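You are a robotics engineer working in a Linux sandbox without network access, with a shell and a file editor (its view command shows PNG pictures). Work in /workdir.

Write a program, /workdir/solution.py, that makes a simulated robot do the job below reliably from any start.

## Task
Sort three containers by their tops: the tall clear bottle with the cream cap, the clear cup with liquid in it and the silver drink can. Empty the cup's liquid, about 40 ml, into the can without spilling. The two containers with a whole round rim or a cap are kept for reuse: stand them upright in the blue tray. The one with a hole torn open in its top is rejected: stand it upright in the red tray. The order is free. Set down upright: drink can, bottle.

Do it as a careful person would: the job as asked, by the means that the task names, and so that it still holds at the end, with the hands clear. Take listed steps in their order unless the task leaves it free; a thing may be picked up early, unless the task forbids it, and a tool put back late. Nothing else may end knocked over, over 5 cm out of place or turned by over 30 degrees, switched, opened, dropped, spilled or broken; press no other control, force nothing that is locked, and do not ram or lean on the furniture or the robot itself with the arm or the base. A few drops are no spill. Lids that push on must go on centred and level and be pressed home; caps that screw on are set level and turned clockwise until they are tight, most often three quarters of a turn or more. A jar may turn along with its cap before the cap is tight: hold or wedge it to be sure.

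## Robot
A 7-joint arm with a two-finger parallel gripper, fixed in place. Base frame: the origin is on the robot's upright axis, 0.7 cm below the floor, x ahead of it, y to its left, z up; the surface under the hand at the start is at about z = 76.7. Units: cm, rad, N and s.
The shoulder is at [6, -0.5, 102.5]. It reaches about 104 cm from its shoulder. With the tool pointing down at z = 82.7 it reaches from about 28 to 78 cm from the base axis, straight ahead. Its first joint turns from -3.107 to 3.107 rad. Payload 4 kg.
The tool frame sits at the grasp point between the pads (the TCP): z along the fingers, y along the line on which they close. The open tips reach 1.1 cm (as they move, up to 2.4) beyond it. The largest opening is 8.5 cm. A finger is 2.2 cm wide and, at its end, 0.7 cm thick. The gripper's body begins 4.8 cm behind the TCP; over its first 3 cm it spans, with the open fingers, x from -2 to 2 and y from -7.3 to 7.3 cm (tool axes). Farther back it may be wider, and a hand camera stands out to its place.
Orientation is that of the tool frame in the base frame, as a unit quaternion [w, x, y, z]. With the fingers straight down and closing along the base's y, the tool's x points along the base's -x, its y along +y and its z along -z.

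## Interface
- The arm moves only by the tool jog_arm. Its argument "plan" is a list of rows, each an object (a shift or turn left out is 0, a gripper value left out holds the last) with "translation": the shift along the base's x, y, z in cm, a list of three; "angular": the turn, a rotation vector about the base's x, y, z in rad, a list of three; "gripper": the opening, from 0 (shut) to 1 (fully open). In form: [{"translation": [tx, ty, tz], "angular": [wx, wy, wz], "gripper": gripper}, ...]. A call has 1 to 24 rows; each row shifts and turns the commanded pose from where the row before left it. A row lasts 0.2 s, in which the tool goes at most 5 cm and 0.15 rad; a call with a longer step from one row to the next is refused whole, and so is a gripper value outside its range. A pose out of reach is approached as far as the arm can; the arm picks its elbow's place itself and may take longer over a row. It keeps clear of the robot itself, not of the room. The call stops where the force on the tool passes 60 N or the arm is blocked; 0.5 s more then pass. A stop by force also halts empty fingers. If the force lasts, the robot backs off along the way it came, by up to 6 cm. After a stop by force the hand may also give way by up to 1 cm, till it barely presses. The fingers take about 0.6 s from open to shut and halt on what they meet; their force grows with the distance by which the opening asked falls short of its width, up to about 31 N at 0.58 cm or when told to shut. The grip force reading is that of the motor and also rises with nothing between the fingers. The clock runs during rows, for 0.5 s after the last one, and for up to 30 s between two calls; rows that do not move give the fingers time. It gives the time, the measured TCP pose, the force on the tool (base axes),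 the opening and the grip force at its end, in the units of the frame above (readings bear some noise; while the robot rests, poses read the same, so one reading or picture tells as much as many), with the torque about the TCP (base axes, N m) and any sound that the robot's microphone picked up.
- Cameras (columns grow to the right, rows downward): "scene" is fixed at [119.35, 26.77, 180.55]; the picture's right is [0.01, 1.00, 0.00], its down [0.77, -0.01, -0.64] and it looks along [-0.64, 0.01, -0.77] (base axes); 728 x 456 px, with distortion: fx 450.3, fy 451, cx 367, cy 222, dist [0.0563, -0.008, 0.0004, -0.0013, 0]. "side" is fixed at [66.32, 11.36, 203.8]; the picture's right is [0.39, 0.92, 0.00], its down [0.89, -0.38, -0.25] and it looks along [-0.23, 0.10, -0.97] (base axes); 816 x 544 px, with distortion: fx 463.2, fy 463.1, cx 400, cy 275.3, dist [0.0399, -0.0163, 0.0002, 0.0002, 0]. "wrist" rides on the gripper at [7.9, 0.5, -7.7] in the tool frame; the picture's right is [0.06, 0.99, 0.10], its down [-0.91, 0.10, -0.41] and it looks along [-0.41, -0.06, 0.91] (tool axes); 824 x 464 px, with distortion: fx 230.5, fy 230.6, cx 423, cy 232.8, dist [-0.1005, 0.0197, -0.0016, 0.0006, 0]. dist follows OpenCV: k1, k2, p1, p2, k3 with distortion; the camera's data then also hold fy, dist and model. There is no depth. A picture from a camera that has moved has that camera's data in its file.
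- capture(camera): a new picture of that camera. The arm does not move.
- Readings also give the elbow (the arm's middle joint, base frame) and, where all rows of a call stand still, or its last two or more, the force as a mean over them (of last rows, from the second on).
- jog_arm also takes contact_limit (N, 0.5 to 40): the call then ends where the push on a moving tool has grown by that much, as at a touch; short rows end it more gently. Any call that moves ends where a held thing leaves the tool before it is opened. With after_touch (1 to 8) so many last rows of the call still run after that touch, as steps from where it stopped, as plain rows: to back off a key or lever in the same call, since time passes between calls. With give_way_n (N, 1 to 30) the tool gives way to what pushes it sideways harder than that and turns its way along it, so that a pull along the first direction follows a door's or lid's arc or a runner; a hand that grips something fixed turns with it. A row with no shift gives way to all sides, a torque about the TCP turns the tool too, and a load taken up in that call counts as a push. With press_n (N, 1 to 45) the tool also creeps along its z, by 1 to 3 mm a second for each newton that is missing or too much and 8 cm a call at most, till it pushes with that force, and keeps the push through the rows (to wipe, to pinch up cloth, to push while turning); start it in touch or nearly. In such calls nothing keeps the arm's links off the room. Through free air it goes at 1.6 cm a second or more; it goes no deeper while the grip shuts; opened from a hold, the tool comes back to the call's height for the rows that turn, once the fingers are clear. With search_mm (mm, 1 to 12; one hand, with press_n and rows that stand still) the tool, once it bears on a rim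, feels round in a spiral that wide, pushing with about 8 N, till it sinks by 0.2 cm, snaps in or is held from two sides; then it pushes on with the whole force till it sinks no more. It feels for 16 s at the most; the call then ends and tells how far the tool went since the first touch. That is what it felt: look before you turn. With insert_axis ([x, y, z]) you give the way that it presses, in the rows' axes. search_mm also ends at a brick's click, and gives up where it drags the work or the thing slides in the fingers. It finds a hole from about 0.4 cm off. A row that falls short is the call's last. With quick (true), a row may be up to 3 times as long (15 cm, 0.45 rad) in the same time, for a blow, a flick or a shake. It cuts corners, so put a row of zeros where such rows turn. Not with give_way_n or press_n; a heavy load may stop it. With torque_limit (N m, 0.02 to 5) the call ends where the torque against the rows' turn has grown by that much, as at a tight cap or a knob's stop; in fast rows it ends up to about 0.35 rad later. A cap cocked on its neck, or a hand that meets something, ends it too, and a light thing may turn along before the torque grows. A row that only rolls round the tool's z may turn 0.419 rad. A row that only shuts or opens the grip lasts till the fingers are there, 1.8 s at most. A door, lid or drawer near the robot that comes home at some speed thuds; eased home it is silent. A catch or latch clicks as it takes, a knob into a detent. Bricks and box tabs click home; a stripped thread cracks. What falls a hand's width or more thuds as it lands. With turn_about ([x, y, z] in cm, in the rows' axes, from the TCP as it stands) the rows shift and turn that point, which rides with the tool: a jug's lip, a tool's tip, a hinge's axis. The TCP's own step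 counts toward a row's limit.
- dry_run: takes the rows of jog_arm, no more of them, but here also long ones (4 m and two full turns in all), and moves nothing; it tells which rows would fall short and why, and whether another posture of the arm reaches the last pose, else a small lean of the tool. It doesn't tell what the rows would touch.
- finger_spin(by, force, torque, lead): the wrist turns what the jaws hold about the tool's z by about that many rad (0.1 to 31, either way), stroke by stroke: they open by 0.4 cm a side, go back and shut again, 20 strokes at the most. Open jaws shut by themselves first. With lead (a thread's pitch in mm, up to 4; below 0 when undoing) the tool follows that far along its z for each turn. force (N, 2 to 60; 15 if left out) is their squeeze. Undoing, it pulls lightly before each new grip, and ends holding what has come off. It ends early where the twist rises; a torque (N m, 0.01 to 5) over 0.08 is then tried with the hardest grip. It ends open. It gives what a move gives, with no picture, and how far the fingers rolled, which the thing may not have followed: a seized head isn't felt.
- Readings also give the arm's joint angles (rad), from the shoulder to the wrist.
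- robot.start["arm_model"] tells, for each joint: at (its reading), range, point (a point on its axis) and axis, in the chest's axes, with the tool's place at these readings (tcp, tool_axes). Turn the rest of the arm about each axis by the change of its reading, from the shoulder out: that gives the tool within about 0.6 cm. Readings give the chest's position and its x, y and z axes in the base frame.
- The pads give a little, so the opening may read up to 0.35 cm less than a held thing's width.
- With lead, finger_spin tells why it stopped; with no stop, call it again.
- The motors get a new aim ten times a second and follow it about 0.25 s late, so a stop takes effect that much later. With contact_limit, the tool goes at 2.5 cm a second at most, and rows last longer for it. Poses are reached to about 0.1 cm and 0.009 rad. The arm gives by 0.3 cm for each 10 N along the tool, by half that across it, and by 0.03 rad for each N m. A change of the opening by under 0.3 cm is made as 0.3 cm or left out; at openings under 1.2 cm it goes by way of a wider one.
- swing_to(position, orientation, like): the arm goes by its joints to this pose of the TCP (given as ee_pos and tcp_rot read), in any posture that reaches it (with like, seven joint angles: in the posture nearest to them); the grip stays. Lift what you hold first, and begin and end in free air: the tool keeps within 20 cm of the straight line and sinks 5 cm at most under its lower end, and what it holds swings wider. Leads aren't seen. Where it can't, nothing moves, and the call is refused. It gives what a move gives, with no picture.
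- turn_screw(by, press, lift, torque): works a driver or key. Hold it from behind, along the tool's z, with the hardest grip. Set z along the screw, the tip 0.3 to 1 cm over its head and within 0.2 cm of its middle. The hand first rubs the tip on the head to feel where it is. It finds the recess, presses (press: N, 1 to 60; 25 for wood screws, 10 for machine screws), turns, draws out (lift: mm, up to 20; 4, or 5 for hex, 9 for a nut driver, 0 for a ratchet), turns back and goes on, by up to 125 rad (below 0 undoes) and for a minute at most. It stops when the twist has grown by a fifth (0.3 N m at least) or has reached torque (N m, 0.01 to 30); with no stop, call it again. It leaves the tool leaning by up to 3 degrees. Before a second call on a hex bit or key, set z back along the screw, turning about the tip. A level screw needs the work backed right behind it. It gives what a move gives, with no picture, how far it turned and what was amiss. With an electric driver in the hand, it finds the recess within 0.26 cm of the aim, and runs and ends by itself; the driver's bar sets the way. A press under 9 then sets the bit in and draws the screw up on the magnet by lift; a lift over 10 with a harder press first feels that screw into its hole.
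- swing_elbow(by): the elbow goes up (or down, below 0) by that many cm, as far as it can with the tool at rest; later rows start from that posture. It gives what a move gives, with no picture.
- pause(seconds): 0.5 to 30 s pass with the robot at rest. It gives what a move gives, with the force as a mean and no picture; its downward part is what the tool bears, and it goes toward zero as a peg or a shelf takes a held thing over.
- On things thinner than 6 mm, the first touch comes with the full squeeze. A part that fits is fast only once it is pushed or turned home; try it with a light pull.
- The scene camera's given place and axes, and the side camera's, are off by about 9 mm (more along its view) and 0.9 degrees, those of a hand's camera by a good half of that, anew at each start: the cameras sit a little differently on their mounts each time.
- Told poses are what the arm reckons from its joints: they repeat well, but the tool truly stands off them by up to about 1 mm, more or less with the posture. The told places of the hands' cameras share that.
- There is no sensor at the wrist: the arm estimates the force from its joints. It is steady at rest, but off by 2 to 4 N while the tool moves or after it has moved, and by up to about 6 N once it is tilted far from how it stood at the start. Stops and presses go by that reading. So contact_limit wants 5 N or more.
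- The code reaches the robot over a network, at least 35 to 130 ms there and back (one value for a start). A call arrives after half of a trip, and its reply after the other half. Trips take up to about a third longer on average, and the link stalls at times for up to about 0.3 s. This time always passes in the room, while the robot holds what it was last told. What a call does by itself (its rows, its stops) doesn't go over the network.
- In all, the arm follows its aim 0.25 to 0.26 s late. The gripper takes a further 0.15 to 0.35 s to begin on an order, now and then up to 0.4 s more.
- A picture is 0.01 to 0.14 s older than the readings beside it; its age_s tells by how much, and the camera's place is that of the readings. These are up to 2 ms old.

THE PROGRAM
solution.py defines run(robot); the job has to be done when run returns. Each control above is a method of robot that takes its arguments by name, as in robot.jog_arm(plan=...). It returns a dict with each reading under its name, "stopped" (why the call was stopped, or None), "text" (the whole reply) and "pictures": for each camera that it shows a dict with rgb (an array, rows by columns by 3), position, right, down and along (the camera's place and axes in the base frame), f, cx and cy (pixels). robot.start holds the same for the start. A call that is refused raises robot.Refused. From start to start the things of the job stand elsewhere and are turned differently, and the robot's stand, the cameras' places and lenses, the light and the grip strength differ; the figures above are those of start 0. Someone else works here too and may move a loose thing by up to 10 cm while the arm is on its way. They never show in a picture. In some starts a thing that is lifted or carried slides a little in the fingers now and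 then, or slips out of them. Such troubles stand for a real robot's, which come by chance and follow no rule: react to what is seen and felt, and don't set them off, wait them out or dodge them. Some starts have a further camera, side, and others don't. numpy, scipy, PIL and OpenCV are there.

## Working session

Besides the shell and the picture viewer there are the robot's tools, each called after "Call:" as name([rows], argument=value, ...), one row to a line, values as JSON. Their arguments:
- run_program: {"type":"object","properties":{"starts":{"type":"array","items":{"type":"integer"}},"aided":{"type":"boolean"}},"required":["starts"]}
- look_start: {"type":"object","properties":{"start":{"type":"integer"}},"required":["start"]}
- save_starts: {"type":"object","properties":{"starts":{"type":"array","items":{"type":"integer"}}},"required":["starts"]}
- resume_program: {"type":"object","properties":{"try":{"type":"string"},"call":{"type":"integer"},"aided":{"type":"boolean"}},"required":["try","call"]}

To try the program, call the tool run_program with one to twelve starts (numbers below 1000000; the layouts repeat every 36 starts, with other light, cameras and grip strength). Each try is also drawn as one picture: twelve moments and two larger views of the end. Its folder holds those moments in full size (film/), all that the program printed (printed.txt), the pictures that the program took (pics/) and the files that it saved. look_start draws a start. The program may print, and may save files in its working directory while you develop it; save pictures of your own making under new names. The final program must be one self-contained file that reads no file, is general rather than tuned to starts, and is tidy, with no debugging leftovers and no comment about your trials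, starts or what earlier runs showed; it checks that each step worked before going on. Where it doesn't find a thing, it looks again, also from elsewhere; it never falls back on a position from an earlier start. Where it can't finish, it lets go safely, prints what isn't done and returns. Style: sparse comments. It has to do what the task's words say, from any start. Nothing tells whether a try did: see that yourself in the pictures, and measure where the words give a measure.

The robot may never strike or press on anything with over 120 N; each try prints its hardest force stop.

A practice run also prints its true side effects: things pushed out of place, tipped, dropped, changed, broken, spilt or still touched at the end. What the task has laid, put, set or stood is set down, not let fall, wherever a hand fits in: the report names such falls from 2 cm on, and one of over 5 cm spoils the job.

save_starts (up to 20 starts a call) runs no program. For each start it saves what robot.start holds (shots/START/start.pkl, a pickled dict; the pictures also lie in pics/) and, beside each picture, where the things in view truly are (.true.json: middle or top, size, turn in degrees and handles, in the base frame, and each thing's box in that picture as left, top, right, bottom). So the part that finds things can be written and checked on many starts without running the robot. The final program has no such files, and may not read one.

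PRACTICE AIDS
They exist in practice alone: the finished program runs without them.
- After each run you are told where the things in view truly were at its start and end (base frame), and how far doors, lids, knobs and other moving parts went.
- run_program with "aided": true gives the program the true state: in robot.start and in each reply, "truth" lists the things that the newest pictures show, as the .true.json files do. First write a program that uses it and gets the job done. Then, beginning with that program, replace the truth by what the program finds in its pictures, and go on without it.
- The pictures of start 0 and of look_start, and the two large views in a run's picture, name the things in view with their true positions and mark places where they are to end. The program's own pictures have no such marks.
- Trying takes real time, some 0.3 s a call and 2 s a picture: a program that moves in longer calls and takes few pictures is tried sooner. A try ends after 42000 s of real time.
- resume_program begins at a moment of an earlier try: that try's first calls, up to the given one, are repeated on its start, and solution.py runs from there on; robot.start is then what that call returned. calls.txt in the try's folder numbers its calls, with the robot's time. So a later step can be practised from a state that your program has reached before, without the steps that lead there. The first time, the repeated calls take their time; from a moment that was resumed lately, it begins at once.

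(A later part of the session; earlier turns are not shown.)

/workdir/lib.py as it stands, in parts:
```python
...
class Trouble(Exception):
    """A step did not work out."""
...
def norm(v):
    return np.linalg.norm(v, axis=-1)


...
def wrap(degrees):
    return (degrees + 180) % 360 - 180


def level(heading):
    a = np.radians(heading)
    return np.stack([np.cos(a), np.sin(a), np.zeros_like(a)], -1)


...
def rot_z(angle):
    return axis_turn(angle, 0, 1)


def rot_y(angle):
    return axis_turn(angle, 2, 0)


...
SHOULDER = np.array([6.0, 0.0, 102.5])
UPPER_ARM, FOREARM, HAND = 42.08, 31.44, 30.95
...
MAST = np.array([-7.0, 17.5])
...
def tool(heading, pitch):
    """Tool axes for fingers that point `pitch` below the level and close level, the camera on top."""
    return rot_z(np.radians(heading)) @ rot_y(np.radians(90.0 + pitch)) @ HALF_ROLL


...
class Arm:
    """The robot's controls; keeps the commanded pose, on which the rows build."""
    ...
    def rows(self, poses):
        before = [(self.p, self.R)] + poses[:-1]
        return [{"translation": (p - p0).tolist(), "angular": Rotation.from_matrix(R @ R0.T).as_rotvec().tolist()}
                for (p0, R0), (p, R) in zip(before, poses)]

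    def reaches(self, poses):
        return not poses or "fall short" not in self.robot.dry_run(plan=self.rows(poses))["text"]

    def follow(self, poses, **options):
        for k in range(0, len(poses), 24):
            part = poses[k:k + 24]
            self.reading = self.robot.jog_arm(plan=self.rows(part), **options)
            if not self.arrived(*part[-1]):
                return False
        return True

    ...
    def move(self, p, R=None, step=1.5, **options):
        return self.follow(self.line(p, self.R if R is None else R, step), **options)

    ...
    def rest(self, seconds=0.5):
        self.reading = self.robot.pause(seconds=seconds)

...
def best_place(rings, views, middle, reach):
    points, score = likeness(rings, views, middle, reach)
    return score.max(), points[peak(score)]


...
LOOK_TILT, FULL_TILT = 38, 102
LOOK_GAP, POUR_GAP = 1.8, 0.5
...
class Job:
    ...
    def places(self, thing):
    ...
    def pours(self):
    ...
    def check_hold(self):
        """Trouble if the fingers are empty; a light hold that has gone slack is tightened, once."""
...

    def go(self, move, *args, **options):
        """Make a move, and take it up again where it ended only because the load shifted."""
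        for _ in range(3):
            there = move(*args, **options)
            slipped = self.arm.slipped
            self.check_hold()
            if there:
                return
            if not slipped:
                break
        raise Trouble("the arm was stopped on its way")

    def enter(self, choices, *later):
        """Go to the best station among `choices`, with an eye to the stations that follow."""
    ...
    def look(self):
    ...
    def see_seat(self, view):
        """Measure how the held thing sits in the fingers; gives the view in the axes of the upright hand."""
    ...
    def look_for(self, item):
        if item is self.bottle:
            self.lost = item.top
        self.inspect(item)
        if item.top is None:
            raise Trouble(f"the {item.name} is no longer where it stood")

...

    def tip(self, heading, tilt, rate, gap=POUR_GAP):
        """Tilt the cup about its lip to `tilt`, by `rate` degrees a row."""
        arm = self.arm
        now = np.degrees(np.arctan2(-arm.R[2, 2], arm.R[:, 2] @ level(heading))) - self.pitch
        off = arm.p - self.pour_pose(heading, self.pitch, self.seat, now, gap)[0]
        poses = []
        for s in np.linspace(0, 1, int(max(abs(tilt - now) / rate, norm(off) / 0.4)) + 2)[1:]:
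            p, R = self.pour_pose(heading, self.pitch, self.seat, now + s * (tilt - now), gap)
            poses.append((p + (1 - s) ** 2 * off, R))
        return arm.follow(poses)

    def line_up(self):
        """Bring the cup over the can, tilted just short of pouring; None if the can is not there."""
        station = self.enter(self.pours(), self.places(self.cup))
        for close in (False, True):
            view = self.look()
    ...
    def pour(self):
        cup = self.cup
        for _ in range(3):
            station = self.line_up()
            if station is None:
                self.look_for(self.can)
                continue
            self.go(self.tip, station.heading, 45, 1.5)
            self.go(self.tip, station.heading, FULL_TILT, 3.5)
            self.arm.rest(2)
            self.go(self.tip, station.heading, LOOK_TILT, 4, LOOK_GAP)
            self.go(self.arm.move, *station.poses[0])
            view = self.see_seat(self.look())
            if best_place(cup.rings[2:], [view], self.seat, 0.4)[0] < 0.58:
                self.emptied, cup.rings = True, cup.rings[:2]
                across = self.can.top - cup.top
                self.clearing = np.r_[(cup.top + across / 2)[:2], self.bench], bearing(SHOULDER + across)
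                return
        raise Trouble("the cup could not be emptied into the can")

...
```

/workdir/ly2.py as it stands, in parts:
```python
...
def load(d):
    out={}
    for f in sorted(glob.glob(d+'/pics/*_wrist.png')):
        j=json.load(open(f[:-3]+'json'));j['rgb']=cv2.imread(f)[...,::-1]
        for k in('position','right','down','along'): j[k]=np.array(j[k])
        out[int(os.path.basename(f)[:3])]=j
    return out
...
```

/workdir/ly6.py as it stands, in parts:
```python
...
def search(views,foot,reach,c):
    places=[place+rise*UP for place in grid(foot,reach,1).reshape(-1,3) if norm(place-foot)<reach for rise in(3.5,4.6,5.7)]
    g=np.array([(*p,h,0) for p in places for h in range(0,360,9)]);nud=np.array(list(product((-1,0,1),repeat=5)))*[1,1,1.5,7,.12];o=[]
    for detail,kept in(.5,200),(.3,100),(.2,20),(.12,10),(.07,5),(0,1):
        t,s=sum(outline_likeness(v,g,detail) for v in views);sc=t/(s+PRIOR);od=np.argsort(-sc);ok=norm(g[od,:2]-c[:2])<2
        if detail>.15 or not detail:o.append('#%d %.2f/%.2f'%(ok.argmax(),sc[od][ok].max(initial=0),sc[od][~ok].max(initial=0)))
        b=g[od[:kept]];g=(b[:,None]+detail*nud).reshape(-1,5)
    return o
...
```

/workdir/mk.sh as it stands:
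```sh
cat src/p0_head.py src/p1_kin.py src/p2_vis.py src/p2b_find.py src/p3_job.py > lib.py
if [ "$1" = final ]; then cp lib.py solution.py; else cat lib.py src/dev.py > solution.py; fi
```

```bash
cd /workdir && sed -n "$(grep -n '^class Station' final_v74.py | cut -d: -f1),+3p" final_v74.py; sed -n "$(grep -n '^class Job' final_v74.py | cut -d: -f1),848p" final_v74.py; cat src/dev.py
```

```text
class Station:
    """Poses that the arm can run through in one posture."""
    poses: list
    joints: np.ndarray
class Job:
    def __init__(self, robot):
        self.robot, self.arm = robot, Arm(robot)
        self.trays = blue, red = Tray("blue tray", (-1, 0.5, 0.5)), Tray("red tray", (1, -1, 0))
        self.cup = Thing("cup", blue, rings=((0, 3.47), (5.9, 2.75), (4.3, 2.97)), girth=3.5, height=6.05,
                         seat=(-0.45, 0, 2.15), width=6.85, pitches=(48, 40, 56))
        self.can = Thing("can", red, rings=((0, 2.6),), girth=2.9, height=14.6,
                         seat=(0.4, 0, 2.9), width=5.4, pitches=(58, 50, 66, 42), frail=True)
        self.bottle = Thing("bottle", blue, rings=((0, 1.61),), girth=3.4, height=18.05,
                            seat=(0, 0, 1.4), width=3.2, pitches=(45, 15, 25, 35, 55, 70))
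        self.things = self.cup, self.can, self.bottle
        self.mount = np.zeros(6)
        self.bench = 76.0
        self.surveys = 0
        self.hole = self.clearing = self.lost = None
        self.emptied = False
        self.held = self.pitch = self.seat = self.opening = None

    # ------------------------------------------------------------ planning

    def others(self, *but):
        return [item for item in self.things + self.trays
                if item.top is not None and item is not self.held and item not in but]

    def crowding(self, poses, opening, *but):
        """A cost for how near the hand comes to anything; infinite where it might touch."""
        balls = hand_balls(opening)
        points = np.array([p + balls[:, :3] @ R.T for p, R in poses])
        gaps = [points[..., 2] - self.bench + 1,
                norm(points[..., :2] - SHOULDER[:2]) - 6 + np.maximum(0, points[..., 2] - SHOULDER[2] - 10)]
        for item in self.others(*but):
            aside = np.abs(item.outside(points) + 0.25) - 0.3 if item in self.trays else item.outside(points)
            gaps.append(np.hypot(np.maximum(aside, 0), np.maximum(points[..., 2] - item.top[2], 0)))
        gap = (np.min(gaps, 0) - balls[:, 3]).min()
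        return np.inf if gap < 0.25 else 2 * max(0, 1 / gap - 0.5)

    def carry_height(self, thing):
        tallest = max([self.bench + 14] + [item.top[2] for item in self.others(thing)])
        return tallest + 2.5 + thing.height - thing.seat[2]

    def drops(self, thing, top, back=0):
        """Stations that come from `back` behind and then straight down to hold the thing with its top at `top`."""
        seat, pitches = (self.seat, [self.pitch]) if self.held else (thing.seat, thing.pitches)
        found = []
        for pitch, turn in product(pitches, range(-130, 131, 10)):
            heading = bearing(top) + turn
            low = top - rot_z(np.radians(heading)) @ seat
            high = np.r_[low[:2], self.carry_height(thing)]
            way = [high - s * back * level(heading) for s in (1, 0.5)] + list(np.linspace(high, low, 9))
            poses = [(p, tool(heading, pitch)) for p in way]
            cost = self.crowding(poses, OPEN, thing) + (turn / 110) ** 4 + abs(pitch - thing.pitches[0]) / 30
            if thing.frail and top is thing.top:
                fan = [thing.grasp(heading + aside, pitch) for aside in (-FAN, FAN)]
                cost += self.crowding(fan, thing.width + 1, thing)
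            found += stations(poses, cost, heading, pitch)
        return found

    def places(self, thing):
        tray, found = thing.tray, []
        shared = sum(other.tray is tray for other in self.things) > 1
        for shift in (-4.6, 4.6) if shared else (0,):
            top = tray.top + shift * level(tray.heading) + (thing.height - tray.depth) * UP
            if all(norm((other.top - top)[:2]) > other.girth + thing.girth + 0.4
                   for other in self.others(thing, *self.trays)):
                found += self.drops(thing, top, back=18)
        return found

    def pour_pose(self, heading, pitch, seat, tilt, gap=POUR_GAP):
        """The hand's pose with the cup's lip just short of the hole and its wall `gap` from the can."""
        can, cup, ahead = self.can, self.cup, level(heading)
        aim = 0.35 * self.hole - 0.8 * ahead  # the stream carries forward, and would splash on the rim
        inset = aim @ ahead + np.sqrt(can.girth ** 2 - norm(np.cross(aim, ahead)) ** 2)
        wall = np.radians(max(0, 84 - tilt))
        rise = min(inset * np.tan(wall) + gap / np.cos(wall), (cup.height + 1) * np.sin(wall) + gap)
        lip = rot_z(np.radians(heading)) @ rot_y(np.radians(tilt)) @ np.add(seat, [cup.radius, 0, 0])
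        return can.top + aim + rise * UP - lip, tool(heading, pitch + tilt)

    def pours(self):
        cup, found = self.cup, []
        for pitch, turn in product([self.pitch] if self.held else cup.pitches, range(-150, 151, 10)):
            heading = bearing(self.can.top) + turn
            behind = np.r_[(self.can.top - 13 * level(heading))[:2], self.carry_height(cup)]
            poses = [(behind, tool(heading, pitch))]
            poses += [self.pour_pose(heading, pitch, cup.seat, tilt) for tilt in np.linspace(10, FULL_TILT, 7)]
            far_hole = 1 + unit(self.hole) @ level(heading)
            found += stations(poses, self.crowding(poses, cup.width, cup) + 0.7 * far_hole, heading, pitch)
        return found

    def outlooks(self, item):
        """Stations with two places from which the camera sees the item."""
        far = norm((item.top - SHOULDER)[:2]) > 62
        pitch = self.pitch or (40 if far else 70)
        size = 12 if item in self.trays else 4
        backs, squint = (size + 14, size + 6) if self.held else (8 if far else 2,), 12
        if pitch < 30:  # so flat a hand hides what lies just ahead of it
            backs, squint = (size + 22, size + 14), -14
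        found = []
        for back, turn in product(backs, range(-120, 121, 20)):
            heading, poses = bearing(item.top) + turn, []
            for side in (-1, 1):
                R = tool(heading - squint * side, pitch)
                p = item.top - back * level(heading) + 6 * side * level(heading + 90) + (18 + size) * UP - R @ CAMERA
                p[2] = self.carry_height(self.held) if self.held else max(p[2], self.bench + 24)
                poses.append((p, R))
            found += stations(poses, self.crowding(poses, OPEN) + (back < backs[0]), heading, pitch)
        return found

    def side_grips(self, middle, heading, slope, grips):
        """Stations that come down on the lying bottle; a grip is a heading and pitch as if it stood."""
        bottle, found = self.bottle, []
        lie = rot_z(np.radians(heading)) @ rot_y(np.arctan2(1, slope))
        for lean, pitch in grips:
            turned, R = lie @ rot_z(np.radians(lean)), lie @ tool(lean, pitch)
            low = middle + turned @ (bottle.height / 2 * UP - (CAP_SEAT if pitch > 0 else BODY_SEAT))
            near = low - 6 * turned[:, 0]
            inward = 0.6 * max(0, norm((near - SHOULDER)[:2]) - 68) * level(bearing(near))
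            way = np.r_[near[:2], self.bench + 34] - inward, near + 8 * UP, near, low
            poses = [(p, R) for p in way]
            cost = self.crowding(poses, OPEN, bottle) + 3 * (1 + R[2, 2]) + (lean / 45) ** 2 + (pitch < 0)
            found += stations(poses, cost, lean, pitch)
        return found

    def beds(self):
        """For each grip on the fallen bottle, stations that lay or stand it where the cup and the can stood."""
        bottle, (foot, along), found = self.bottle, self.clearing, {}

        def free(points):
            return all(item.outside(points).min() > bottle.girth + 1 for item in self.others())

        for bed, lean in product(self.drops(bottle, foot + bottle.height * UP), range(-50, 51, 10)):
            if bed.pitch < 40 and free(foot):
                found.setdefault((lean, bed.pitch), []).append(bed)
        middle, cap_grips = foot + (bottle.girth - 0.8) * UP, list(found)
        for heading in along + np.array([-20, 0, 20, 160, 180, 200]):
            length = foot + np.linspace(-8, 8, 5)[:, None] * level(heading)
            regrips = [station.cost for station in self.side_grips(middle, heading, 0, cap_grips)]
            if regrips and free(length):
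                for bed in self.side_grips(middle, heading, 0, BODY_GRIPS):
                    found.setdefault(bed.grip, []).append(replace(bed, cost=bed.cost + min(regrips)))
        return found

    # ------------------------------------------------------------ moving

    def lose_hold(self):
        thing, self.held, self.pitch = self.held, None, None
        thing.top = np.r_[self.arm.p[:2], thing.top[2]]
        raise Trouble(f"the {thing.name} slipped out of the fingers")



import pickle as _pk, time as _tm
_N={'alcohol dipping cup':'cup','empty drink can':'can','alcohol bottle':'bottle','blue sorting tray':'blue','red sorting tray':'red'}
class _Spy:
    def __init__(s,robot):
        s._r=robot;s.start=robot.start;s.Refused=robot.Refused;s.tag='';s.n=0;s.last=robot.start;s.f=open('log.txt','w');s.seen={};s.shots=[]
        s.shots.append(dict(n=0,tag='start',pic=robot.start['pictures'].get('wrist'),truth=robot.start.get('truth'),state=s.state()))
    def state(s): return {k:s.last[k] for k in('t','ee_pos','tcp_rot','grip_width','joint angles')}
    def log(s,*a): print('   #',*a,file=s.f,flush=True)
    def __getattr__(s,name):
        fn=getattr(s._r,name)
        def call(**kw):
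            s.n+=1
            try:r=fn(**kw)
            except s.Refused as e: s.log('REFUSED',name,e);raise
            if 'ee_pos' in r:
                s.last=r
                extra=[l for l in r['text'].split('\n') if not l.startswith(('t:','ee_pos','tcp_rot','force','mean force','torque','grip_','joint','elbow','chest'))]
                if name!='pause' or kw.get('seconds',0)>1 or extra or r['stopped']: print(s.n,name,r['t'],r['ee_pos'],'F',r['force'],'g',r['grip_width'],r['grip_force'],'q',np.round(r['joint angles'],2).tolist(),('STOP '+r['stopped']) if r['stopped'] else '',('NOTE %s'%extra) if extra else '',file=s.f,flush=True)
            elif name=='dry_run':
                if 'short' in r['text']: s.log('DRY',r['text'])
            elif name=='capture':
                s.shots.append(dict(n=s.n,tag=s.tag,pic=list(r['pictures'].values())[0],truth=r.get('truth'),state=s.state()))
                ch=[]
                for t in r.get('truth') or []:
                    if t['name'] in _N:
                        v=(t['centre'],t['tilt'])
                        if s.seen.get(t['name'])!=v: ch.append(f"{_N[t['name']]} {t['centre']} tilt {t['tilt']} yaw {t['yaw']} rel {np.round(np.array(t['centre'])-s.last['ee_pos'],1).tolist()}")
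                        s.seen[t['name']]=v
                print(s.n,'capture',s.tag,*ch,file=s.f,flush=True)
            return r
        return call

import sys as _sys, traceback as _tb
def _f(x):
    if isinstance(x,np.ndarray): return np.round(x,2).tolist() if x.size<8 else '..'
    if isinstance(x,(Thing,Tray)): return x.name+str(_f(x.top))+(' h%.0f'%x.heading if isinstance(x,Tray) else '')
    if isinstance(x,Station): return 'station turn %d pitch %d cost %.2f q%s'%(wrap(x.heading-bearing(x.poses[-1][0])),x.pitch,x.cost,_f(x.joints[0]))
    if isinstance(x,(list,tuple)): return [_f(y) for y in x if not isinstance(y,(View,Job))][:4]
    if isinstance(x,(float,np.floating)): return round(float(x),2)
    return x if not isinstance(x,View) else ''
def _trace(owner,name,args=True,when=None):
    fn=owner[name] if isinstance(owner,dict) else getattr(owner,name)
    def w(*a,**k):
        r=fn(*a,**k)
        if when is None or when(_sys._getframe(1).f_code.co_name): SPY.log(name,_f([x for x in a if isinstance(x,(Thing,Tray))]) if args else '','->',_f(r))
        return r
    owner.__setitem__(name,w) if isinstance(owner,dict) else setattr(owner,name,w)
for _n in('sightings','spot_thing','find_seat','find_hole','find_tray','find_fallen'): _trace(globals(),_n)
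_trace(globals(),'best_place',when=lambda c:c in('spot_thing','pour'))
for _n in('enter','touch_down','inspect','pinch','creep','clasp'): _trace(Job,_n)
_look=Job.look
def _lk(s):
    f=_sys._getframe(1);o=f.f_locals.get('thing') or f.f_locals.get('item')
    SPY.tag=f.f_code.co_name+(' '+o.name if o else '');v=_look(s);SPY.shots[-1].update(hidden=v.hidden,mount=v.mount);return v
Job.look=_lk
_lg=Job.let_go
def _lg2(s): SPY.log('TROUBLE',_tb.format_exc()[-700:]);_lg(s)
Job.let_go=_lg2
_sv=Job.survey
def _sv2(s): _sv(s);SPY.log('SURVEY',_f(s.things),_f(s.trays),_f(s.bench),_f(s.mount[:3]),_f(np.degrees(s.mount[3:])))
Job.survey=_sv2
_run=run
def run(robot):
    global SPY
    SPY=_Spy(robot);t=_tm.process_time()
    try:_run(SPY)
    finally:
        SPY.log('cpu',_tm.process_time()-t)
        _pk.dump(SPY.shots,open('shots.pkl','wb'))
```

```bash
cd /workdir && cmp solution.py final_v74.py && grep -n "^FULL_TILT\|^LOOK_\|^POUR_GAP\|^FAN" final_v74.py; cat > src/exp13.py <<'E'


import re, pickle
def run(robot):
    arm=Arm(robot); out=[]; shown=0
    for z,b,turn,pitch in product((84,93,102),(-60,-15,20,60),(0,60,90,-90,120),(48,90,125,158)):
        R=tool(b+turn,pitch)
        rs=np.linspace(34,13,22)
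        poses=[(np.r_[(SHOULDER+40*level(b))[:2],105],tool(b+turn/2,90)),(np.r_[(SHOULDER+38*level(b))[:2],z],R)]+[(np.r_[(SHOULDER+r*level(b))[:2],z],R) for r in rs]
        try: t=robot.dry_run(plan=arm.rows(poses))["text"]
        except robot.Refused as e: t='REFUSED '+str(e)
        out.append((z,b,turn,pitch,t))
        if 'body' in t and shown<2: print(z,b,turn,pitch,t[:600]); shown+=1
    pickle.dump(out,open('dry.pkl','wb'))
E
sh mk.sh final; cat lib.py src/exp13.py > solution.py
```

```text
694:LOOK_TILT, FULL_TILT = 38, 102
695:LOOK_GAP, POUR_GAP = 1.8, 0.5
696:FAN = 18  # how far the hand turns either way about a frail thing to feel its width
```

Call:
resume_program(try="075_start235699", call=1)

```text
start 235699: the program ran to its end; ended at 19 s after 240 calls; force stops 0; side effects: none; picture: runs/079_start235699/film.png
truly, at the start (base frame, cm): alcohol dipping cup middle [35.1, -18.7, 78.7], turned -179.0 degrees; empty drink can middle [26.9, -0.8, 82.9], turned -108.0 degrees; blue sorting tray middle [36.8, 39.3, 77.6], turned 10.0 degrees; red sorting tray middle [33.2, 66.9, 77.6], turned -99.0 degrees; alcohol bottle middle [83.9, 13.3, 85.2], turned -159.0 degrees
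truly, at the end (base frame, cm): alcohol dipping cup middle [35.1, -18.7, 78.7], turned -179.0 degrees; empty drink can middle [26.9, -0.8, 82.9], turned -108.0 degrees; blue sorting tray middle [36.8, 39.3, 77.6], turned 10.0 degrees; red sorting tray middle [33.2, 66.9, 77.6], turned -99.0 degrees; alcohol bottle middle [83.9, 13.3, 85.2], turned -159.0 degrees
84 -60 0 48 would fall short: row 1, 2, 3, 4, 5, 6, 7, 8, 9, 10, 11, 12, 13, 14, 15, 16, 17, 18, 19, 20, 21, 22, 23, 24 (row 1: the arm would meet the robot's body; short by 28.4 cm and 0.89 rad; no clear posture reaches the last pose from here)
84 -60 0 90 would fall short: row 1, 2, 3, 4, 5, 6, 7, 8, 9, 10, 11, 12, 13, 14, 15, 16, 17, 18, 19, 20, 21, 22, 23, 24 (row 1: the arm would meet the robot's body; short by 28.4 cm and 0.89 rad; no clear posture reaches the last pose from here; it does with the tool turned by [0.227, 0.14, 0.0] rad about the base axes)
```

```bash
cd /workdir && cp final_v74.py solution.py; ls -d runs/079*/*
```

```text
runs/079_start235699/calls.txt
runs/079_start235699/dry.pkl
runs/079_start235699/film
runs/079_start235699/film.png
runs/079_start235699/printed.txt
runs/079_start235699/solution.py
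```

```bash
cd /workdir && cat > dryv.py <<'E'
import pickle,re,sys,numpy as np,collections
D=pickle.load(open(sys.argv[1]+'/dry.pkl','rb'))
rs=np.linspace(34,13,22);T=collections.defaultdict(list);why=collections.Counter()
for z,b,turn,pitch,t in D:
    m=re.search(r'\(row (\d+): ([^;]*);',t)
    if not m: s='ok'
    else:
        k=int(m[1]);why[m[2]]+=1
        s=('r%d'%k if k<3 else '%d'%rs[k-3])+('B' if 'body' in m[2] else 'j')
    T[z,b].append(s)
for k,v in T.items(): print(k,' | '.join(' '.join('%4s'%x for x in v[i:i+4]) for i in range(0,len(v),4)))
print(why)
E
python3 dryv.py runs/079_start235699
```

```text
(84, -60)  r1B  r1B  r1B  r1B |  r1B  r1B  r1B  r1B |  r1j  r1j  r1j  r1j |  r1j  r1j  r1j  r1j |   ok  19j  24j  14B
(84, -15)  r1j  r1j  r1j  r1j |  25j  20j   ok   ok |   ok  20j  13j   ok |  r1j  r1j  r1j  r1j |   ok  20j  24j  14B
(84, 20)  r2j  20j   ok  r2j |  25j  20j   ok   ok |   ok  20j  14j   ok |  r1j  r1j  r1j  r1j |   ok  20j  24j  15B
(84, 60)  r2j  20j   ok  r2j |  24j  20j   ok   ok |   ok  20j  17B  15B |  19B  20j  14j   ok |   ok  20j  25j  28B
(93, -60)  r1B  r1B  r1B  r1B |  r1B  r1B  r1B  r1B |  r1j  r1j  r1j  r1j |  r1j  r1j  r1j  r1j |   ok   ok  15j  13B
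(93, -15)  r1j  r1j  r1j  r1j |  17j   ok   ok   ok |   ok   ok   ok   ok |  r1j  r1j  r1j  r1j |   ok   ok  15j  13B
(93, 20)  r2j   ok   ok  r2j |  17j   ok   ok   ok |   ok   ok   ok   ok |  r1j  r1j  r1j  r1j |   ok   ok  15j  15B
(93, 60)  r2j   ok   ok  r2j |  17j   ok   ok   ok |   ok   ok  16B  15B |  18B   ok   ok   ok |   ok   ok  25B  28B
(102, -60)  r1B  r1B  r1B  r1B |  r1B  r1B  r1B  r1B |  r1j  r1j  r1j  r1j |  r1j  r1j  r1j  r1j |   ok   ok   ok  14B
(102, -15)  r1j  r1j  r1j  r1j |  13B   ok   ok   ok |   ok   ok   ok   ok |  r1j  r1j  r1j  r1j |   ok   ok   ok  17B
(102, 20)  27j   ok   ok  r2j |  13B   ok   ok   ok |   ok   ok   ok   ok |  r1j  r1j  r1j  r1j |   ok   ok   ok  16B
(102, 60)  29j   ok   ok  r2j |  14B   ok   ok   ok |   ok   ok  16B  15B |  17B   ok   ok   ok |   ok   ok  25B  28B
Counter({'joint 6, 7 at its end (1 is at the shoulder)': 60, "the arm would meet the robot's body": 50, 'joint 4 at its end (1 is at the shoulder)': 34, 'joint 6 at its end (1 is at the shoulder)': 6, "the arm can't take that pose from this posture": 1})
```

View /workdir/runs/077_start235699/film.png

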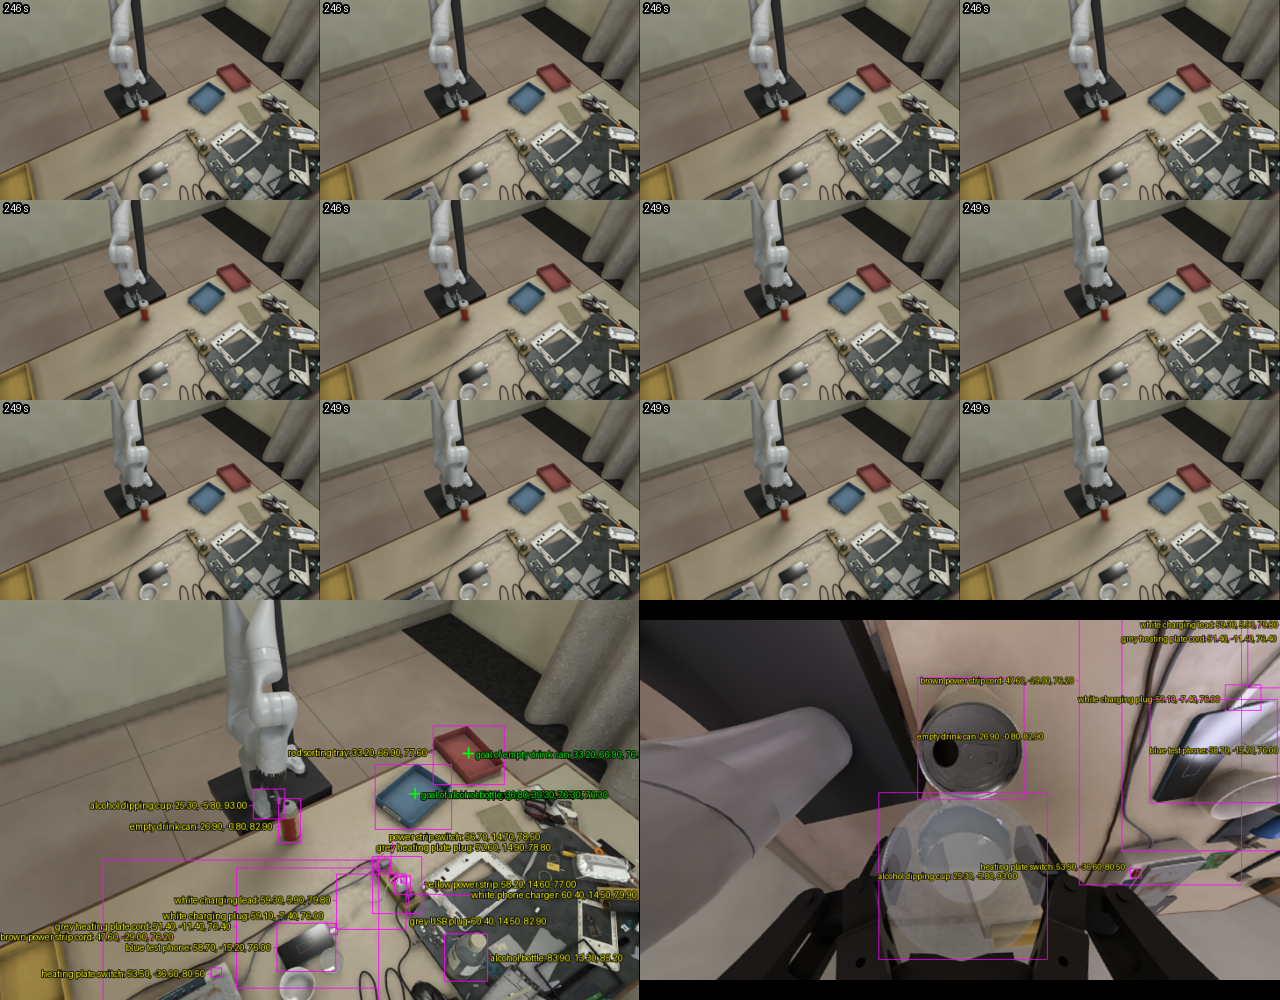

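```bash
cd /workdir && cmp solution.py final_v74.py && cat > mast.py <<'E'
import glob,re,numpy as np
from lib import *
def d(q):
    e=SHOULDER+UPPER_ARM*(rot_z(q[0])@rot_y(q[1]))[:,2];return norm(e[:2]-MAST),e
print('this stop',d(np.array([-1.328,-0.171])), 'before',d(np.array([-1.319,-0.148]))[0])
low=[];n=0
for f in sorted(glob.glob('runs/*/log.txt')):
    n+=1;best=(99,)
    for l in open(f):
        m=re.search(r' q (\[[^\]]*\])',l)
        if m and ' jog_arm ' in l:
            x,e=d(np.array(eval(m[1])))
            if "robot's body" in l: print('BODY',f[5:22],round(x,1),e.round(0),l[:50])
            best=min(best,(round(x,1),f[5:22],e.round(0).tolist()))
    low.append(best)
print(n,'logs; nearest:',*sorted(low)[:10],sep='\n')
E
python3 mast.py; grep -l "DRY.*body" runs/*/log.txt | wc -l
```

```text
this stop (np.float64(15.44320108946415), array([  4.27844862,   6.95063714, 143.96626706])) before 16.22428139407837
112
logs; nearest:
(np.float64(7.9), '019_start8/log.tx', [-0.0, 21.0, 138.0])
(np.float64(9.5), '020_start9/log.tx', [1.0, 22.0, 138.0])
(np.float64(10.0), '010_start3/log.tx', [3.0, 18.0, 141.0])
(np.float64(10.0), '019_start3/log.tx', [3.0, 17.0, 141.0])
(np.float64(10.0), '035_start3/log.tx', [3.0, 18.0, 141.0])
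(np.float64(10.7), '057_start4/log.tx', [-16.0, 12.0, 136.0])
(np.float64(11.0), '053_start35/log.t', [3.0, 13.0, 142.0])
(np.float64(11.3), '022_start26/log.t', [3.0, 13.0, 142.0])
(np.float64(11.3), '052_start35/log.t', [3.0, 13.0, 142.0])
(np.float64(11.3), '056_start35/log.t', [3.0, 13.0, 142.0])
5
```

```bash
cd /workdir && python3 - <<'E'
p='src/p3_job.py';s=open(p).read()
def rep(a,b):
    global s
    assert s.count(a)==1,a
    s=s.replace(a,b)
rep('''    def go(self, move, *args, **options):
        """Make a move, and take it up again where it ended only because the load shifted."""
        for _ in range(3):
            there = move(*args, **options)
            slipped = self.arm.slipped
            self.check_hold()
            if there:
                return
            if not slipped:
                break
        raise Trouble("the arm was stopped on its way")
''','''    def went(self, move, *args, **options):
        """Whether a move got there; it is taken up again where it ended only because the load shifted."""
        for _ in range(3):
            there = move(*args, **options)
            slipped = self.arm.slipped
            self.check_hold()
            if there or not slipped:
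                break
        return there

    def go(self, move, *args, **options):
        if not self.went(move, *args, **options):
            raise Trouble("the arm was stopped on its way")
''')
rep('''    def tip(self, heading, tilt, rate, gap=POUR_GAP):
        """Tilt the cup about its lip to `tilt`, by `rate` degrees a row."""
''','''    def tilts(self, heading, tilt, rate, gap=POUR_GAP):
        """Poses that tilt the cup about its lip to `tilt`, by `rate` degrees a row."""
''')
rep('''        return arm.follow(poses)

    def line_up(self):
        """Bring the cup over the can, tilted just short of pouring; None if the can is not there."""
        station = self.enter(self.pours(), self.places(self.cup))
''','''        return poses

    def tip(self, *args):
        return self.arm.follow(self.tilts(*args))

    def line_up(self, barred):
        """Bring the cup over the can, tilted just short of pouring; None if the can is not there."""
        choices = [choice for choice in self.pours() if all(abs(wrap(choice.heading - bar)) > 15 for bar in barred)]
        station = self.enter(choices, self.places(self.cup))
''')
rep('''        cup = self.cup
        for _ in range(3):
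            station = self.line_up()
            if station is None:
                self.look_for(self.can)
                continue
            self.go(self.tip, station.heading, 45, 1.5)
            self.go(self.tip, station.heading, FULL_TILT, 3.5)
            self.arm.rest(2)
            self.go(self.tip, station.heading, LOOK_TILT, 4, LOOK_GAP)
            self.go(self.arm.move, *station.poses[0])
            view = self.see_seat(self.look())
            if best_place(cup.rings[2:], [view], self.seat, 0.4)[0] < 0.58:
''','''        cup, barred = self.cup, []
        for _ in range(5):
            station = self.line_up(barred)
            if station is None:
                self.look_for(self.can)
                continue
            brink, over = (station.heading, 45, 1.5), (station.heading, FULL_TILT, 3.5)
            tipped = self.arm.reaches(self.tilts(*over)) and self.went(self.tip, *brink) and self.went(self.tip, *over)
            if tipped:
                self.arm.rest(2)
            else:
                barred.append(station.heading)
            self.go(self.tip, station.heading, LOOK_TILT, 4, LOOK_GAP)
            self.go(self.arm.move, *station.poses[0])
            view = self.see_seat(self.look())
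            if tipped and best_place(cup.rings[2:], [view], self.seat, 0.4)[0] < 0.58:
''')
open(p,'w').write(s)
E
sh mk.sh; awk 'length>120' lib.py; python3 -c "import lib"; python3 -c "print(235699%36)"
```

```text
7
```

Call:
run_program(starts=[235699,235735,235771], aided=true)

```text
start 235699: the program ran to its end; ended at 657 s after 378 calls; force stops 0; side effects: none; picture: runs/080_start235699/film.png
truly, at the start (base frame, cm): alcohol dipping cup middle [35.1, -18.7, 78.7], turned -179.0 degrees; empty drink can middle [26.9, -0.8, 82.9], turned -108.0 degrees; blue sorting tray middle [36.8, 39.3, 77.6], turned 10.0 degrees; red sorting tray middle [33.2, 66.9, 77.6], turned -99.0 degrees; alcohol bottle middle [83.9, 13.3, 85.2], turned -159.0 degrees
truly, at the end (base frame, cm): alcohol dipping cup middle [36.0, 43.8, 79.1], turned -126.0 degrees; empty drink can middle [33.2, 67.0, 83.3], turned -110.0 degrees; blue sorting tray middle [36.8, 39.3, 77.6], turned 10.0 degrees; red sorting tray middle [33.2, 66.9, 77.6], turned -99.0 degrees; alcohol bottle middle [37.7, 34.7, 84.4], turned -112.0 degrees; bottle cap middle [37.7, 34.7, 92.7], turned -112.0 degrees; grey heating plate plug middle [52.6, 14.9, 78.8], turned -3.0 degrees; power strip switch middle [56.7, 14.7, 78.5], turned to -11.0 degrees (shut -11.0, open 11.0); grey USB plug middle [60.4, 14.5, 82.9], turned -3.0 degrees; white phone charger middle [60.4, 14.5, 79.9], turned -3.0 degrees; yellow power strip middle [58.2, 14.6, 77.0], turned -3.0 degrees
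truly, parts that move: power strip switch turns from -11 (shut) to 11 (open) degrees: -11 at the start, -11 to -11 on the way, -11 at the end; heating plate switch turns from -11 (shut) to 11 (open) degrees: -11 at the start, -11 to -11 on the way, -11 at the end; pliers handle turns from 0 (shut) to 32 (open) degrees: -0 at the start, -0 to -0 on the way, -0 at the end; tweezer leaf turns from 0 (shut) to 4 (open) degrees: -0 at the start, -0 to -0 on the way, -0 at the end; soldering iron switch turns from -11 (shut) to 11 (open) degrees: -11 at the start, -11 to -11 on the way, -11 at the end; parts scale tare button slides from 0 (shut) to 2 (open) mm: -0 at the start, -0 to -0 on the way, -0 at the end

start 235735: the program ran to its end; ended at 606 s after 343 calls; force stops 0; side effects: none; picture: runs/080_start235735/film.png
truly, at the start (base frame, cm): alcohol dipping cup middle [35.1, -18.7, 78.7], turned -179.0 degrees; empty drink can middle [26.9, -0.8, 82.9], turned -108.0 degrees; blue sorting tray middle [36.8, 39.3, 77.6], turned 10.0 degrees; red sorting tray middle [33.2, 66.9, 77.6], turned -99.0 degrees; alcohol bottle middle [83.9, 13.3, 85.2], turned -159.0 degrees
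truly, at the end (base frame, cm): alcohol dipping cup middle [37.5, 34.8, 79.1], turned -120.0 degrees; empty drink can middle [33.2, 66.9, 83.3], turned -86.0 degrees; blue sorting tray middle [36.8, 39.3, 77.6], turned 10.0 degrees; red sorting tray middle [33.2, 66.9, 77.6], turned -99.0 degrees; alcohol bottle middle [36.0, 43.9, 84.4], turned -94.0 degrees; bottle cap middle [36.0, 43.9, 92.7], turned -94.0 degrees; grey heating plate plug middle [52.6, 14.9, 78.8], turned -3.0 degrees; power strip switch middle [56.7, 14.7, 78.5], turned to -11.0 degrees (shut -11.0, open 11.0); grey USB plug middle [60.4, 14.5, 82.9], turned -3.0 degrees; white phone charger middle [60.4, 14.5, 79.9], turned -3.0 degrees; yellow power strip middle [58.2, 14.6, 77.0], turned -3.0 degrees; white charging lead middle [59.3, 5.9, 79.8]; black iron plug middle [63.9, 14.3, 78.8], turned -3.0 degrees
truly, parts that move: heating plate switch turns from -11 (shut) to 11 (open) degrees: -11 at the start, -11 to -11 on the way, -11 at the end; power strip switch turns from -11 (shut) to 11 (open) degrees: -11 at the start, -11 to -11 on the way, -11 at the end; pliers handle turns from 0 (shut) to 32 (open) degrees: -0 at the start, -0 to -0 on the way, -0 at the end; tweezer leaf turns from 0 (shut) to 4 (open) degrees: -0 at the start, -0 to -0 on the way, -0 at the end; soldering iron switch turns from -11 (shut) to 11 (open) degrees: -11 at the start, -11 to -11 on the way, -11 at the end; parts scale tare button slides from 0 (shut) to 2 (open) mm: -0 at the start, -0 to -0 on the way, -0 at the end

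start 235771: the program ran to its end; ended at 1164 s after 589 calls; force stops 0; side effects: none; picture: runs/080_start235771/film.png
truly, at the start (base frame, cm): alcohol dipping cup middle [35.1, -18.7, 78.7], turned -179.0 degrees; empty drink can middle [26.9, -0.8, 82.9], turned -108.0 degrees; blue sorting tray middle [36.8, 39.3, 77.6], turned 10.0 degrees; red sorting tray middle [33.2, 66.9, 77.6], turned -99.0 degrees; alcohol bottle middle [83.9, 13.3, 85.2], turned -159.0 degrees; grey heating plate plug middle [52.6, 14.9, 78.8], turned -3.0 degrees; power strip switch middle [56.7, 14.7, 78.5], turned to -11.0 degrees (shut -11.0, open 11.0); white charging lead middle [59.3, 5.9, 79.8]; white phone charger middle [60.4, 14.5, 79.9], turned -3.0 degrees
truly, at the end (base frame, cm): alcohol dipping cup middle [37.6, 34.9, 79.1], turned -123.0 degrees; empty drink can middle [33.2, 67.0, 83.3], turned -109.0 degrees; blue sorting tray middle [36.8, 39.3, 77.6], turned 10.0 degrees; red sorting tray middle [33.2, 66.9, 77.6], turned -99.0 degrees; alcohol bottle middle [36.1, 43.8, 84.4], turned 19.0 degrees; bottle cap middle [36.1, 43.8, 92.7], turned 19.0 degrees; grey heating plate plug middle [52.6, 14.9, 78.8], turned -3.0 degrees; grey USB plug middle [60.4, 14.5, 82.9], turned -3.0 degrees; power strip switch middle [56.7, 14.7, 78.5], turned to -11.0 degrees (shut -11.0, open 11.0); white phone charger middle [60.4, 14.5, 79.9], turned -3.0 degrees; yellow power strip middle [58.2, 14.6, 77.0], turned -3.0 degrees; white charging lead middle [59.3, 5.9, 79.8]; black iron plug middle [63.9, 14.3, 78.8], turned -3.0 degrees; white tablet frame middle [70.0, 32.4, 77.1], turned -88.0 degrees
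truly, parts that move: power strip switch turns from -11 (shut) to 11 (open) degrees: -11 at the start, -11 to -11 on the way, -11 at the end; heating plate switch turns from -11 (shut) to 11 (open) degrees: -11 at the start, -11 to -11 on the way, -11 at the end; pliers handle turns from 0 (shut) to 32 (open) degrees: -0 at the start, -0 to -0 on the way, -0 at the end; tweezer leaf turns from 0 (shut) to 4 (open) degrees: -0 at the start, -0 to -0 on the way, -0 at the end; soldering iron switch turns from -11 (shut) to 11 (open) degrees: -11 at the start, -11 to -11 on the way, -11 at the end; parts scale tare button slides from 0 (shut) to 2 (open) mm: -0 at the start, -0 to -0 on the way, -0 at the end
Trouble: the bottle slipped out of the fingers.
Trouble: the bottle is no longer where it stood.
```

```bash
cd /workdir && for d in runs/080_*; do echo "== $d"; grep -n "DRY\|NOTE\|STOP\|REFUSED" $d/log.txt | grep -v "contact\|touch" | cut -c1-290 | head -8; done; echo; awk '/capture line_up/{f=1} f{print; n++} n>48{exit}' runs/080_start235699/log.txt | cut -c1-200
```

```text
== runs/080_start235699
113:   # DRY would fall short: row 1, 2, 3, 4, 5, 6, 7, 8, 9, 10, 11, 12, 13, 14, 15, 16, 17, 18, 19 (row 1: the arm would meet the robot's body; short by 0.3 cm and 0.052 rad; another posture of the arm reaches the last pose)
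143:124 jog_arm 292.7 [35.9, 44.08, 79.37] F [0.1, -1.6, 0.5] g 6.69 21.6 q [0.28, 0.89, -0.48, 1.91, -1.1, 0.38, 2.33] STOP stopped in row 17: the force on the tool changed by as much as was asked; the commanded pose now lies on the row's line, as far along as the tool got NOTE ["stopped 
343:351 jog_arm 621.9 [37.69, 34.84, 92.77] F [0.4, -0.4, 0.4] g 3.19 38.1 q [0.11, 0.44, -0.37, 2.16, -1.3, 0.56, 2.25] STOP stopped in row 17: the force on the tool changed by as much as was asked; the commanded pose now lies on the row's line, as far along as the tool got NOTE ["stopped
== runs/080_start235735
113:   # DRY would fall short: row 2, 3, 4, 5, 6, 7, 8, 9, 10, 11, 12, 13, 14, 15, 16, 17, 18, 19 (row 2: the arm would meet the robot's body; short by 0.2 cm and 0.052 rad; another posture of the arm reaches the last pose)
143:124 jog_arm 291.5 [37.48, 35.21, 79.98] F [0.1, -1.3, 1.5] g 6.83 22.5 q [0.02, 0.87, -0.54, 1.98, -0.85, 0.45, 2.29] STOP stopped in row 17: the force on the tool changed by as much as was asked; the commanded pose now lies on the row's line, as far along as the tool got NOTE ["stoppe
315:316 jog_arm 571.8 [36.06, 43.98, 92.86] F [-0.6, 0.3, -2.4] g 3.2 22.3 q [0.15, 0.64, -0.61, 1.86, -0.75, 0.57, 1.84] STOP stopped in row 16: the force on the tool changed by as much as was asked; the commanded pose now lies on the row's line, as far along as the tool got NOTE ["stoppe
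== runs/080_start235771
113:   # DRY would fall short: row 2, 3, 4, 5, 6, 7, 8, 9, 10, 11, 12, 13, 14, 15, 16, 17, 18, 19 (row 2: the arm would meet the robot's body; short by 0.2 cm and 0.052 rad; another posture of the arm reaches the last pose)
143:124 jog_arm 293.6 [37.5, 35.26, 79.56] F [-1.4, -1.7, 1.5] g 6.72 37.5 q [0.02, 0.88, -0.54, 1.98, -0.85, 0.44, 2.29] STOP stopped in row 17: the force on the tool changed by as much as was asked; the commanded pose now lies on the row's line, as far along as the tool got NOTE ["stoppe
305:305 swing_to 549.7 [68.97, 18.87, 113.15] F [0.9, -1.7, 0.4] g 2.53 0.1 q [0.19, 0.48, 0.29, 1.27, -0.9, 1.09, 1.28] STOP the held thing left the tool; the commanded pose is now the measured one NOTE ['heard: thud, thud', 'stopped: the held thing left the tool; the commanded pose is no
491:448 jog_arm 882.7 [31.45, -14.23, 79.54] F [1.0, -2.4, 0.1] g 6.27 11.5 q [-0.91, 0.65, -0.15, 2.08, -0.28, 0.78, 2.66] STOP stopped in row 14: the force on the tool changed by as much as was asked; the commanded pose now lies on the row's line, as far along as the tool got NOTE ["stop
509:   # REFUSED swing_to it found no way there; nothing moved
510:   # DRY would fall short: row 9, 10, 11, 12, 13, 14, 15, 16, 17, 18, 19, 20, 21 (row 9: joint 4 at its end (1 is at the shoulder); short by 1.3 cm and 0.07 rad; no clear posture reaches the last pose from here; it does with the tool turned by [0.175, -0.017, 0.192] rad about the base 
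511:   # REFUSED swing_to it found no way there; nothing moved
512:   # DRY would fall short: row 9, 10, 11, 12, 13, 14, 15, 16, 17, 18, 19, 20, 21 (row 9: joint 4 at its end (1 is at the shoulder); short by 1.3 cm and 0.07 rad; no clear posture reaches the last pose from here; it does with the tool turned by [0.175, -0.017, 0.192] rad about the base 

94 capture line_up cup [24.0, -13.9, 100.3] tilt 1 yaw -150.0 rel [-0.1, -0.4, -0.9]
   # find_seat ['cup[35.17, -18.78, 81.69]'] -> [-0.38, -0.1, 2.13]
   # best_place [] -> [0.71, [26.94, -0.84, 90.27]]
   # spot_thing ['can[26.82, -0.84, 90.27]'] -> [26.94, -0.9, 90.27]
95 jog_arm 241.6 [25.43, -5.15, 95.21] F [-0.6, 0.2, -0.1] g 6.73 22.8 q [-1.22, -0.15, -0.72, 2.3, -0.2, 1.0, 1.98]  
97 capture line_up cup [25.3, -5.6, 95.0] tilt 38 yaw -159.0 rel [-0.1, -0.4, -0.2]
   # find_seat ['cup[35.17, -18.78, 81.69]'] -> [-0.3, -0.06, 2.58]
   # best_place [] -> [0.76, [26.82, -0.66, 90.27]]
   # spot_thing ['can[26.94, -0.9, 90.27]'] -> [26.86, -0.68, 90.27]
   # DRY would fall short: row 1, 2, 3, 4, 5, 6, 7, 8, 9, 10, 11, 12, 13, 14, 15, 16, 17, 18, 19 (row 1: the arm would meet the robot's body; short by 0.3 cm and 0.052 rad; another posture of the arm 
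99 jog_arm 244.0 [25.38, -5.3, 94.96] F [-0.4, -0.1, 0.0] g 6.73 22.3 q [-1.22, -0.14, -0.72, 2.3, -0.2, 0.98, 1.98]  
100 jog_arm 246.3 [24.04, -13.58, 101.17] F [-0.6, 0.0, -0.9] g 6.73 22.8 q [-1.46, 0.29, -0.33, 1.93, -0.34, 1.53, 2.58]  
102 capture pour cup [24.0, -13.8, 100.7] tilt 0 yaw -152.0 rel [-0.0, -0.3, -0.5]
   # find_seat ['cup[35.17, -18.78, 81.69]'] -> [-0.3, -0.07, 2.58]
103 swing_to 249.3 [28.69, -13.54, 101.24] F [-0.4, -1.4, -0.2] g 6.73 22.3 q [-1.24, 0.44, -0.44, 1.74, -0.23, 1.61, 2.56]  
   # enter [] -> station turn 105 pitch 48 cost 2.81 q[-1.25, 0.43, -0.45, 1.75, -0.24, 1.61, 2.55]
106 capture line_up cup [28.7, -13.8, 100.8] tilt 0 yaw -132.0 rel [0.0, -0.3, -0.4]
   # find_seat ['cup[35.17, -18.78, 81.69]'] -> [-0.29, -0.07, 2.54]
   # best_place [] -> [0.74, [26.98, -0.8, 90.27]]
   # spot_thing ['can[26.86, -0.68, 90.27]'] -> [26.99, -0.86, 90.27]
107 jog_arm 254.7 [27.21, -5.58, 95.14] F [0.0, -1.6, -0.6] g 6.69 21.9 q [-1.0, -0.06, -0.61, 2.24, -0.11, 0.98, 2.17]  
109 capture line_up cup [27.3, -5.9, 95.1] tilt 37 yaw -138.0 rel [0.1, -0.3, -0.0]
   # find_seat ['cup[35.17, -18.78, 81.69]'] -> [-0.28, -0.07, 2.76]
   # best_place [] -> [0.74, [26.75, -0.74, 90.27]]
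   # spot_thing ['can[26.99, -0.86, 90.27]'] -> [26.85, -0.68, 90.27]
111 jog_arm 258.1 [27.12, -5.51, 93.04] F [0.2, -1.4, -0.7] g 6.69 22.2 q [-0.95, -0.06, -0.7, 2.33, 0.01, 0.84, 1.95]  
112 jog_arm 262.1 [26.79, -3.29, 94.5] F [2.3, 0.6, -1.5] g 6.69 22.2 q [0.32, 0.66, -0.86, 2.34, 0.78, 1.61, -0.15]  
113 pause 264.7 [26.78, -3.32, 94.51] F [2.2, 0.5, -1.4] g 6.69 22.6 q [0.31, 0.66, -0.86, 2.34, 0.78, 1.61, -0.15]  
114 jog_arm 268.9 [27.13, -5.49, 95.02] F [-0.3, 0.0, 0.2] g 6.69 22.3 q [-0.64, -0.05, -0.27, 2.26, -0.09, 0.98, 2.13]  
115 jog_arm 271.2 [28.67, -13.59, 101.31] F [-0.2, -0.8, -0.9] g 6.69 21.9 q [-0.95, 0.39, -0.03, 1.75, -0.32, 1.66, 2.71]  
117 capture pour cup [28.7, -13.8, 101.0] tilt 1 yaw -132.0 rel [0.0, -0.2, -0.3]
   # find_seat ['cup[35.17, -18.78, 81.69]'] -> [-0.27, -0.09, 2.7]
   # best_place [] -> [0.42, [-0.39, 0.27, 2.7]]
118 swing_to 276.2 [40.63, 26.76, 101.24] F [0.0, -2.0, -0.6] g 6.69 21.9 q [0.05, 0.37, -0.15, 1.8, -0.75, 1.17, 2.02]  
   # enter [] -> station turn 49 pitch 48 cost 1.05 q[0.06, 0.36, -0.15, 1.81, -0.75, 1.17, 2.02]
121 capture place cup cup [40.7, 26.5, 100.9] tilt 1 yaw -125.0 rel [0.0, -0.2, -0.3]
   # find_tray ['blue tray[36.83, 39.33, 79.45] h100'] -> blue tray[36.82, 39.37, 79.45] h100
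122 jog_arm 281.1 [35.88, 44.07, 101.2] F [0.1, -1.4, -0.4] g 6.69 21.8 q [0.4, 0.42, -0.27, 1.73, -0.78, 0.88, 1.68]  
123 jog_arm 288.6 [35.83, 44.05, 84.22] F [-0.3, -2.0, -0.7] g 6.69 21.8 q [0.33, 0.75, -0.4, 1.91, -1.03, 0.5, 2.17]  
124 jog_arm 292.7 [35.9, 44.08, 79.37] F [0.1, -1.6, 0.5] g 6.69 21.6 q [0.28, 0.89, -0.48, 1.91, -1.1, 0.38, 2.33] STOP stopped in row 17: the force on the tool changed by as much as was asked; the c
   # touch_down [] -> 0.12
125 jog_arm 294.2 [35.89, 44.08, 79.36] F [0.1, -1.3, 0.1] g 7.39 0.1 q [0.28, 0.89, -0.47, 1.91, -1.1, 0.38, 2.33]  
126 jog_arm 295.8 [35.89, 44.08, 79.36] F [0.1, -1.4, 0.0] g 8.47 0.0 q [0.28, 0.89, -0.47, 1.91, -1.1, 0.38, 2.33]  
127 jog_arm 299.8 [35.87, 44.11, 102.55] F [0.0, -1.2, -1.6] g 8.47 0.0 q [0.41, 0.4, -0.26, 1.71, -0.76, 0.91, 1.65]  
129 capture stand cup cup [36.0, 43.8, 79.1] tilt 0 yaw -126.0 rel [0.1, -0.3, -23.4]
   # best_place [] -> [0.74, [36.0, 43.85, 81.95]]
   # spot_thing ['cup[36.0, 43.85, 81.95]'] -> [35.98, 43.81, 81.95]
130 swing_to 305.6 [26.92, -1.1, 109.02] F [-0.2, -2.5, -0.2] g 8.47 0.0 q [-0.82, -0.02, -0.17, 1.89, -0.39, 1.68, 2.4]  
   # enter [] -> station turn 101 pitch 58 cost 1.31 q[-0.95, -0.03, -0.3, 1.9, -0.39, 1.68, 2.4]
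```

```bash
cd /workdir && sh mk.sh final && cp solution.py final_v81.py && rm -rf src_bak81 && cp -r src src_bak81 && diff final_v74.py solution.py | grep -c '^[<>]'; awk 'length>120' solution.py; grep -n "open(\|pickle\|truth" solution.py; python3 - <<'E'
import random,glob
used={int(d.split('start')[1]) for d in glob.glob('runs/*_start*')}|{int(d.split('/')[1]) for d in glob.glob('shots/*') if d.split('/')[1].isdigit()}
random.seed(81);L=list(range(36));random.shuffle(L)
S=[36*random.randrange(3000,27000)+k for k in L]
assert not used&set(S)
for k in range(0,36,9):print(S[k:k+9])
E
```

```text
45
[129085, 765599, 952438, 970974, 618846, 520123, 451513, 520048, 431403]
[798277, 518345, 956788, 223860, 300500, 181083, 612254, 890811, 470252]
[421927, 322139, 372573, 653482, 226366, 375175, 330839, 242853, 325274]
[843988, 961961, 459936, 558386, 150762, 130020, 569433, 739469, 312008]
```

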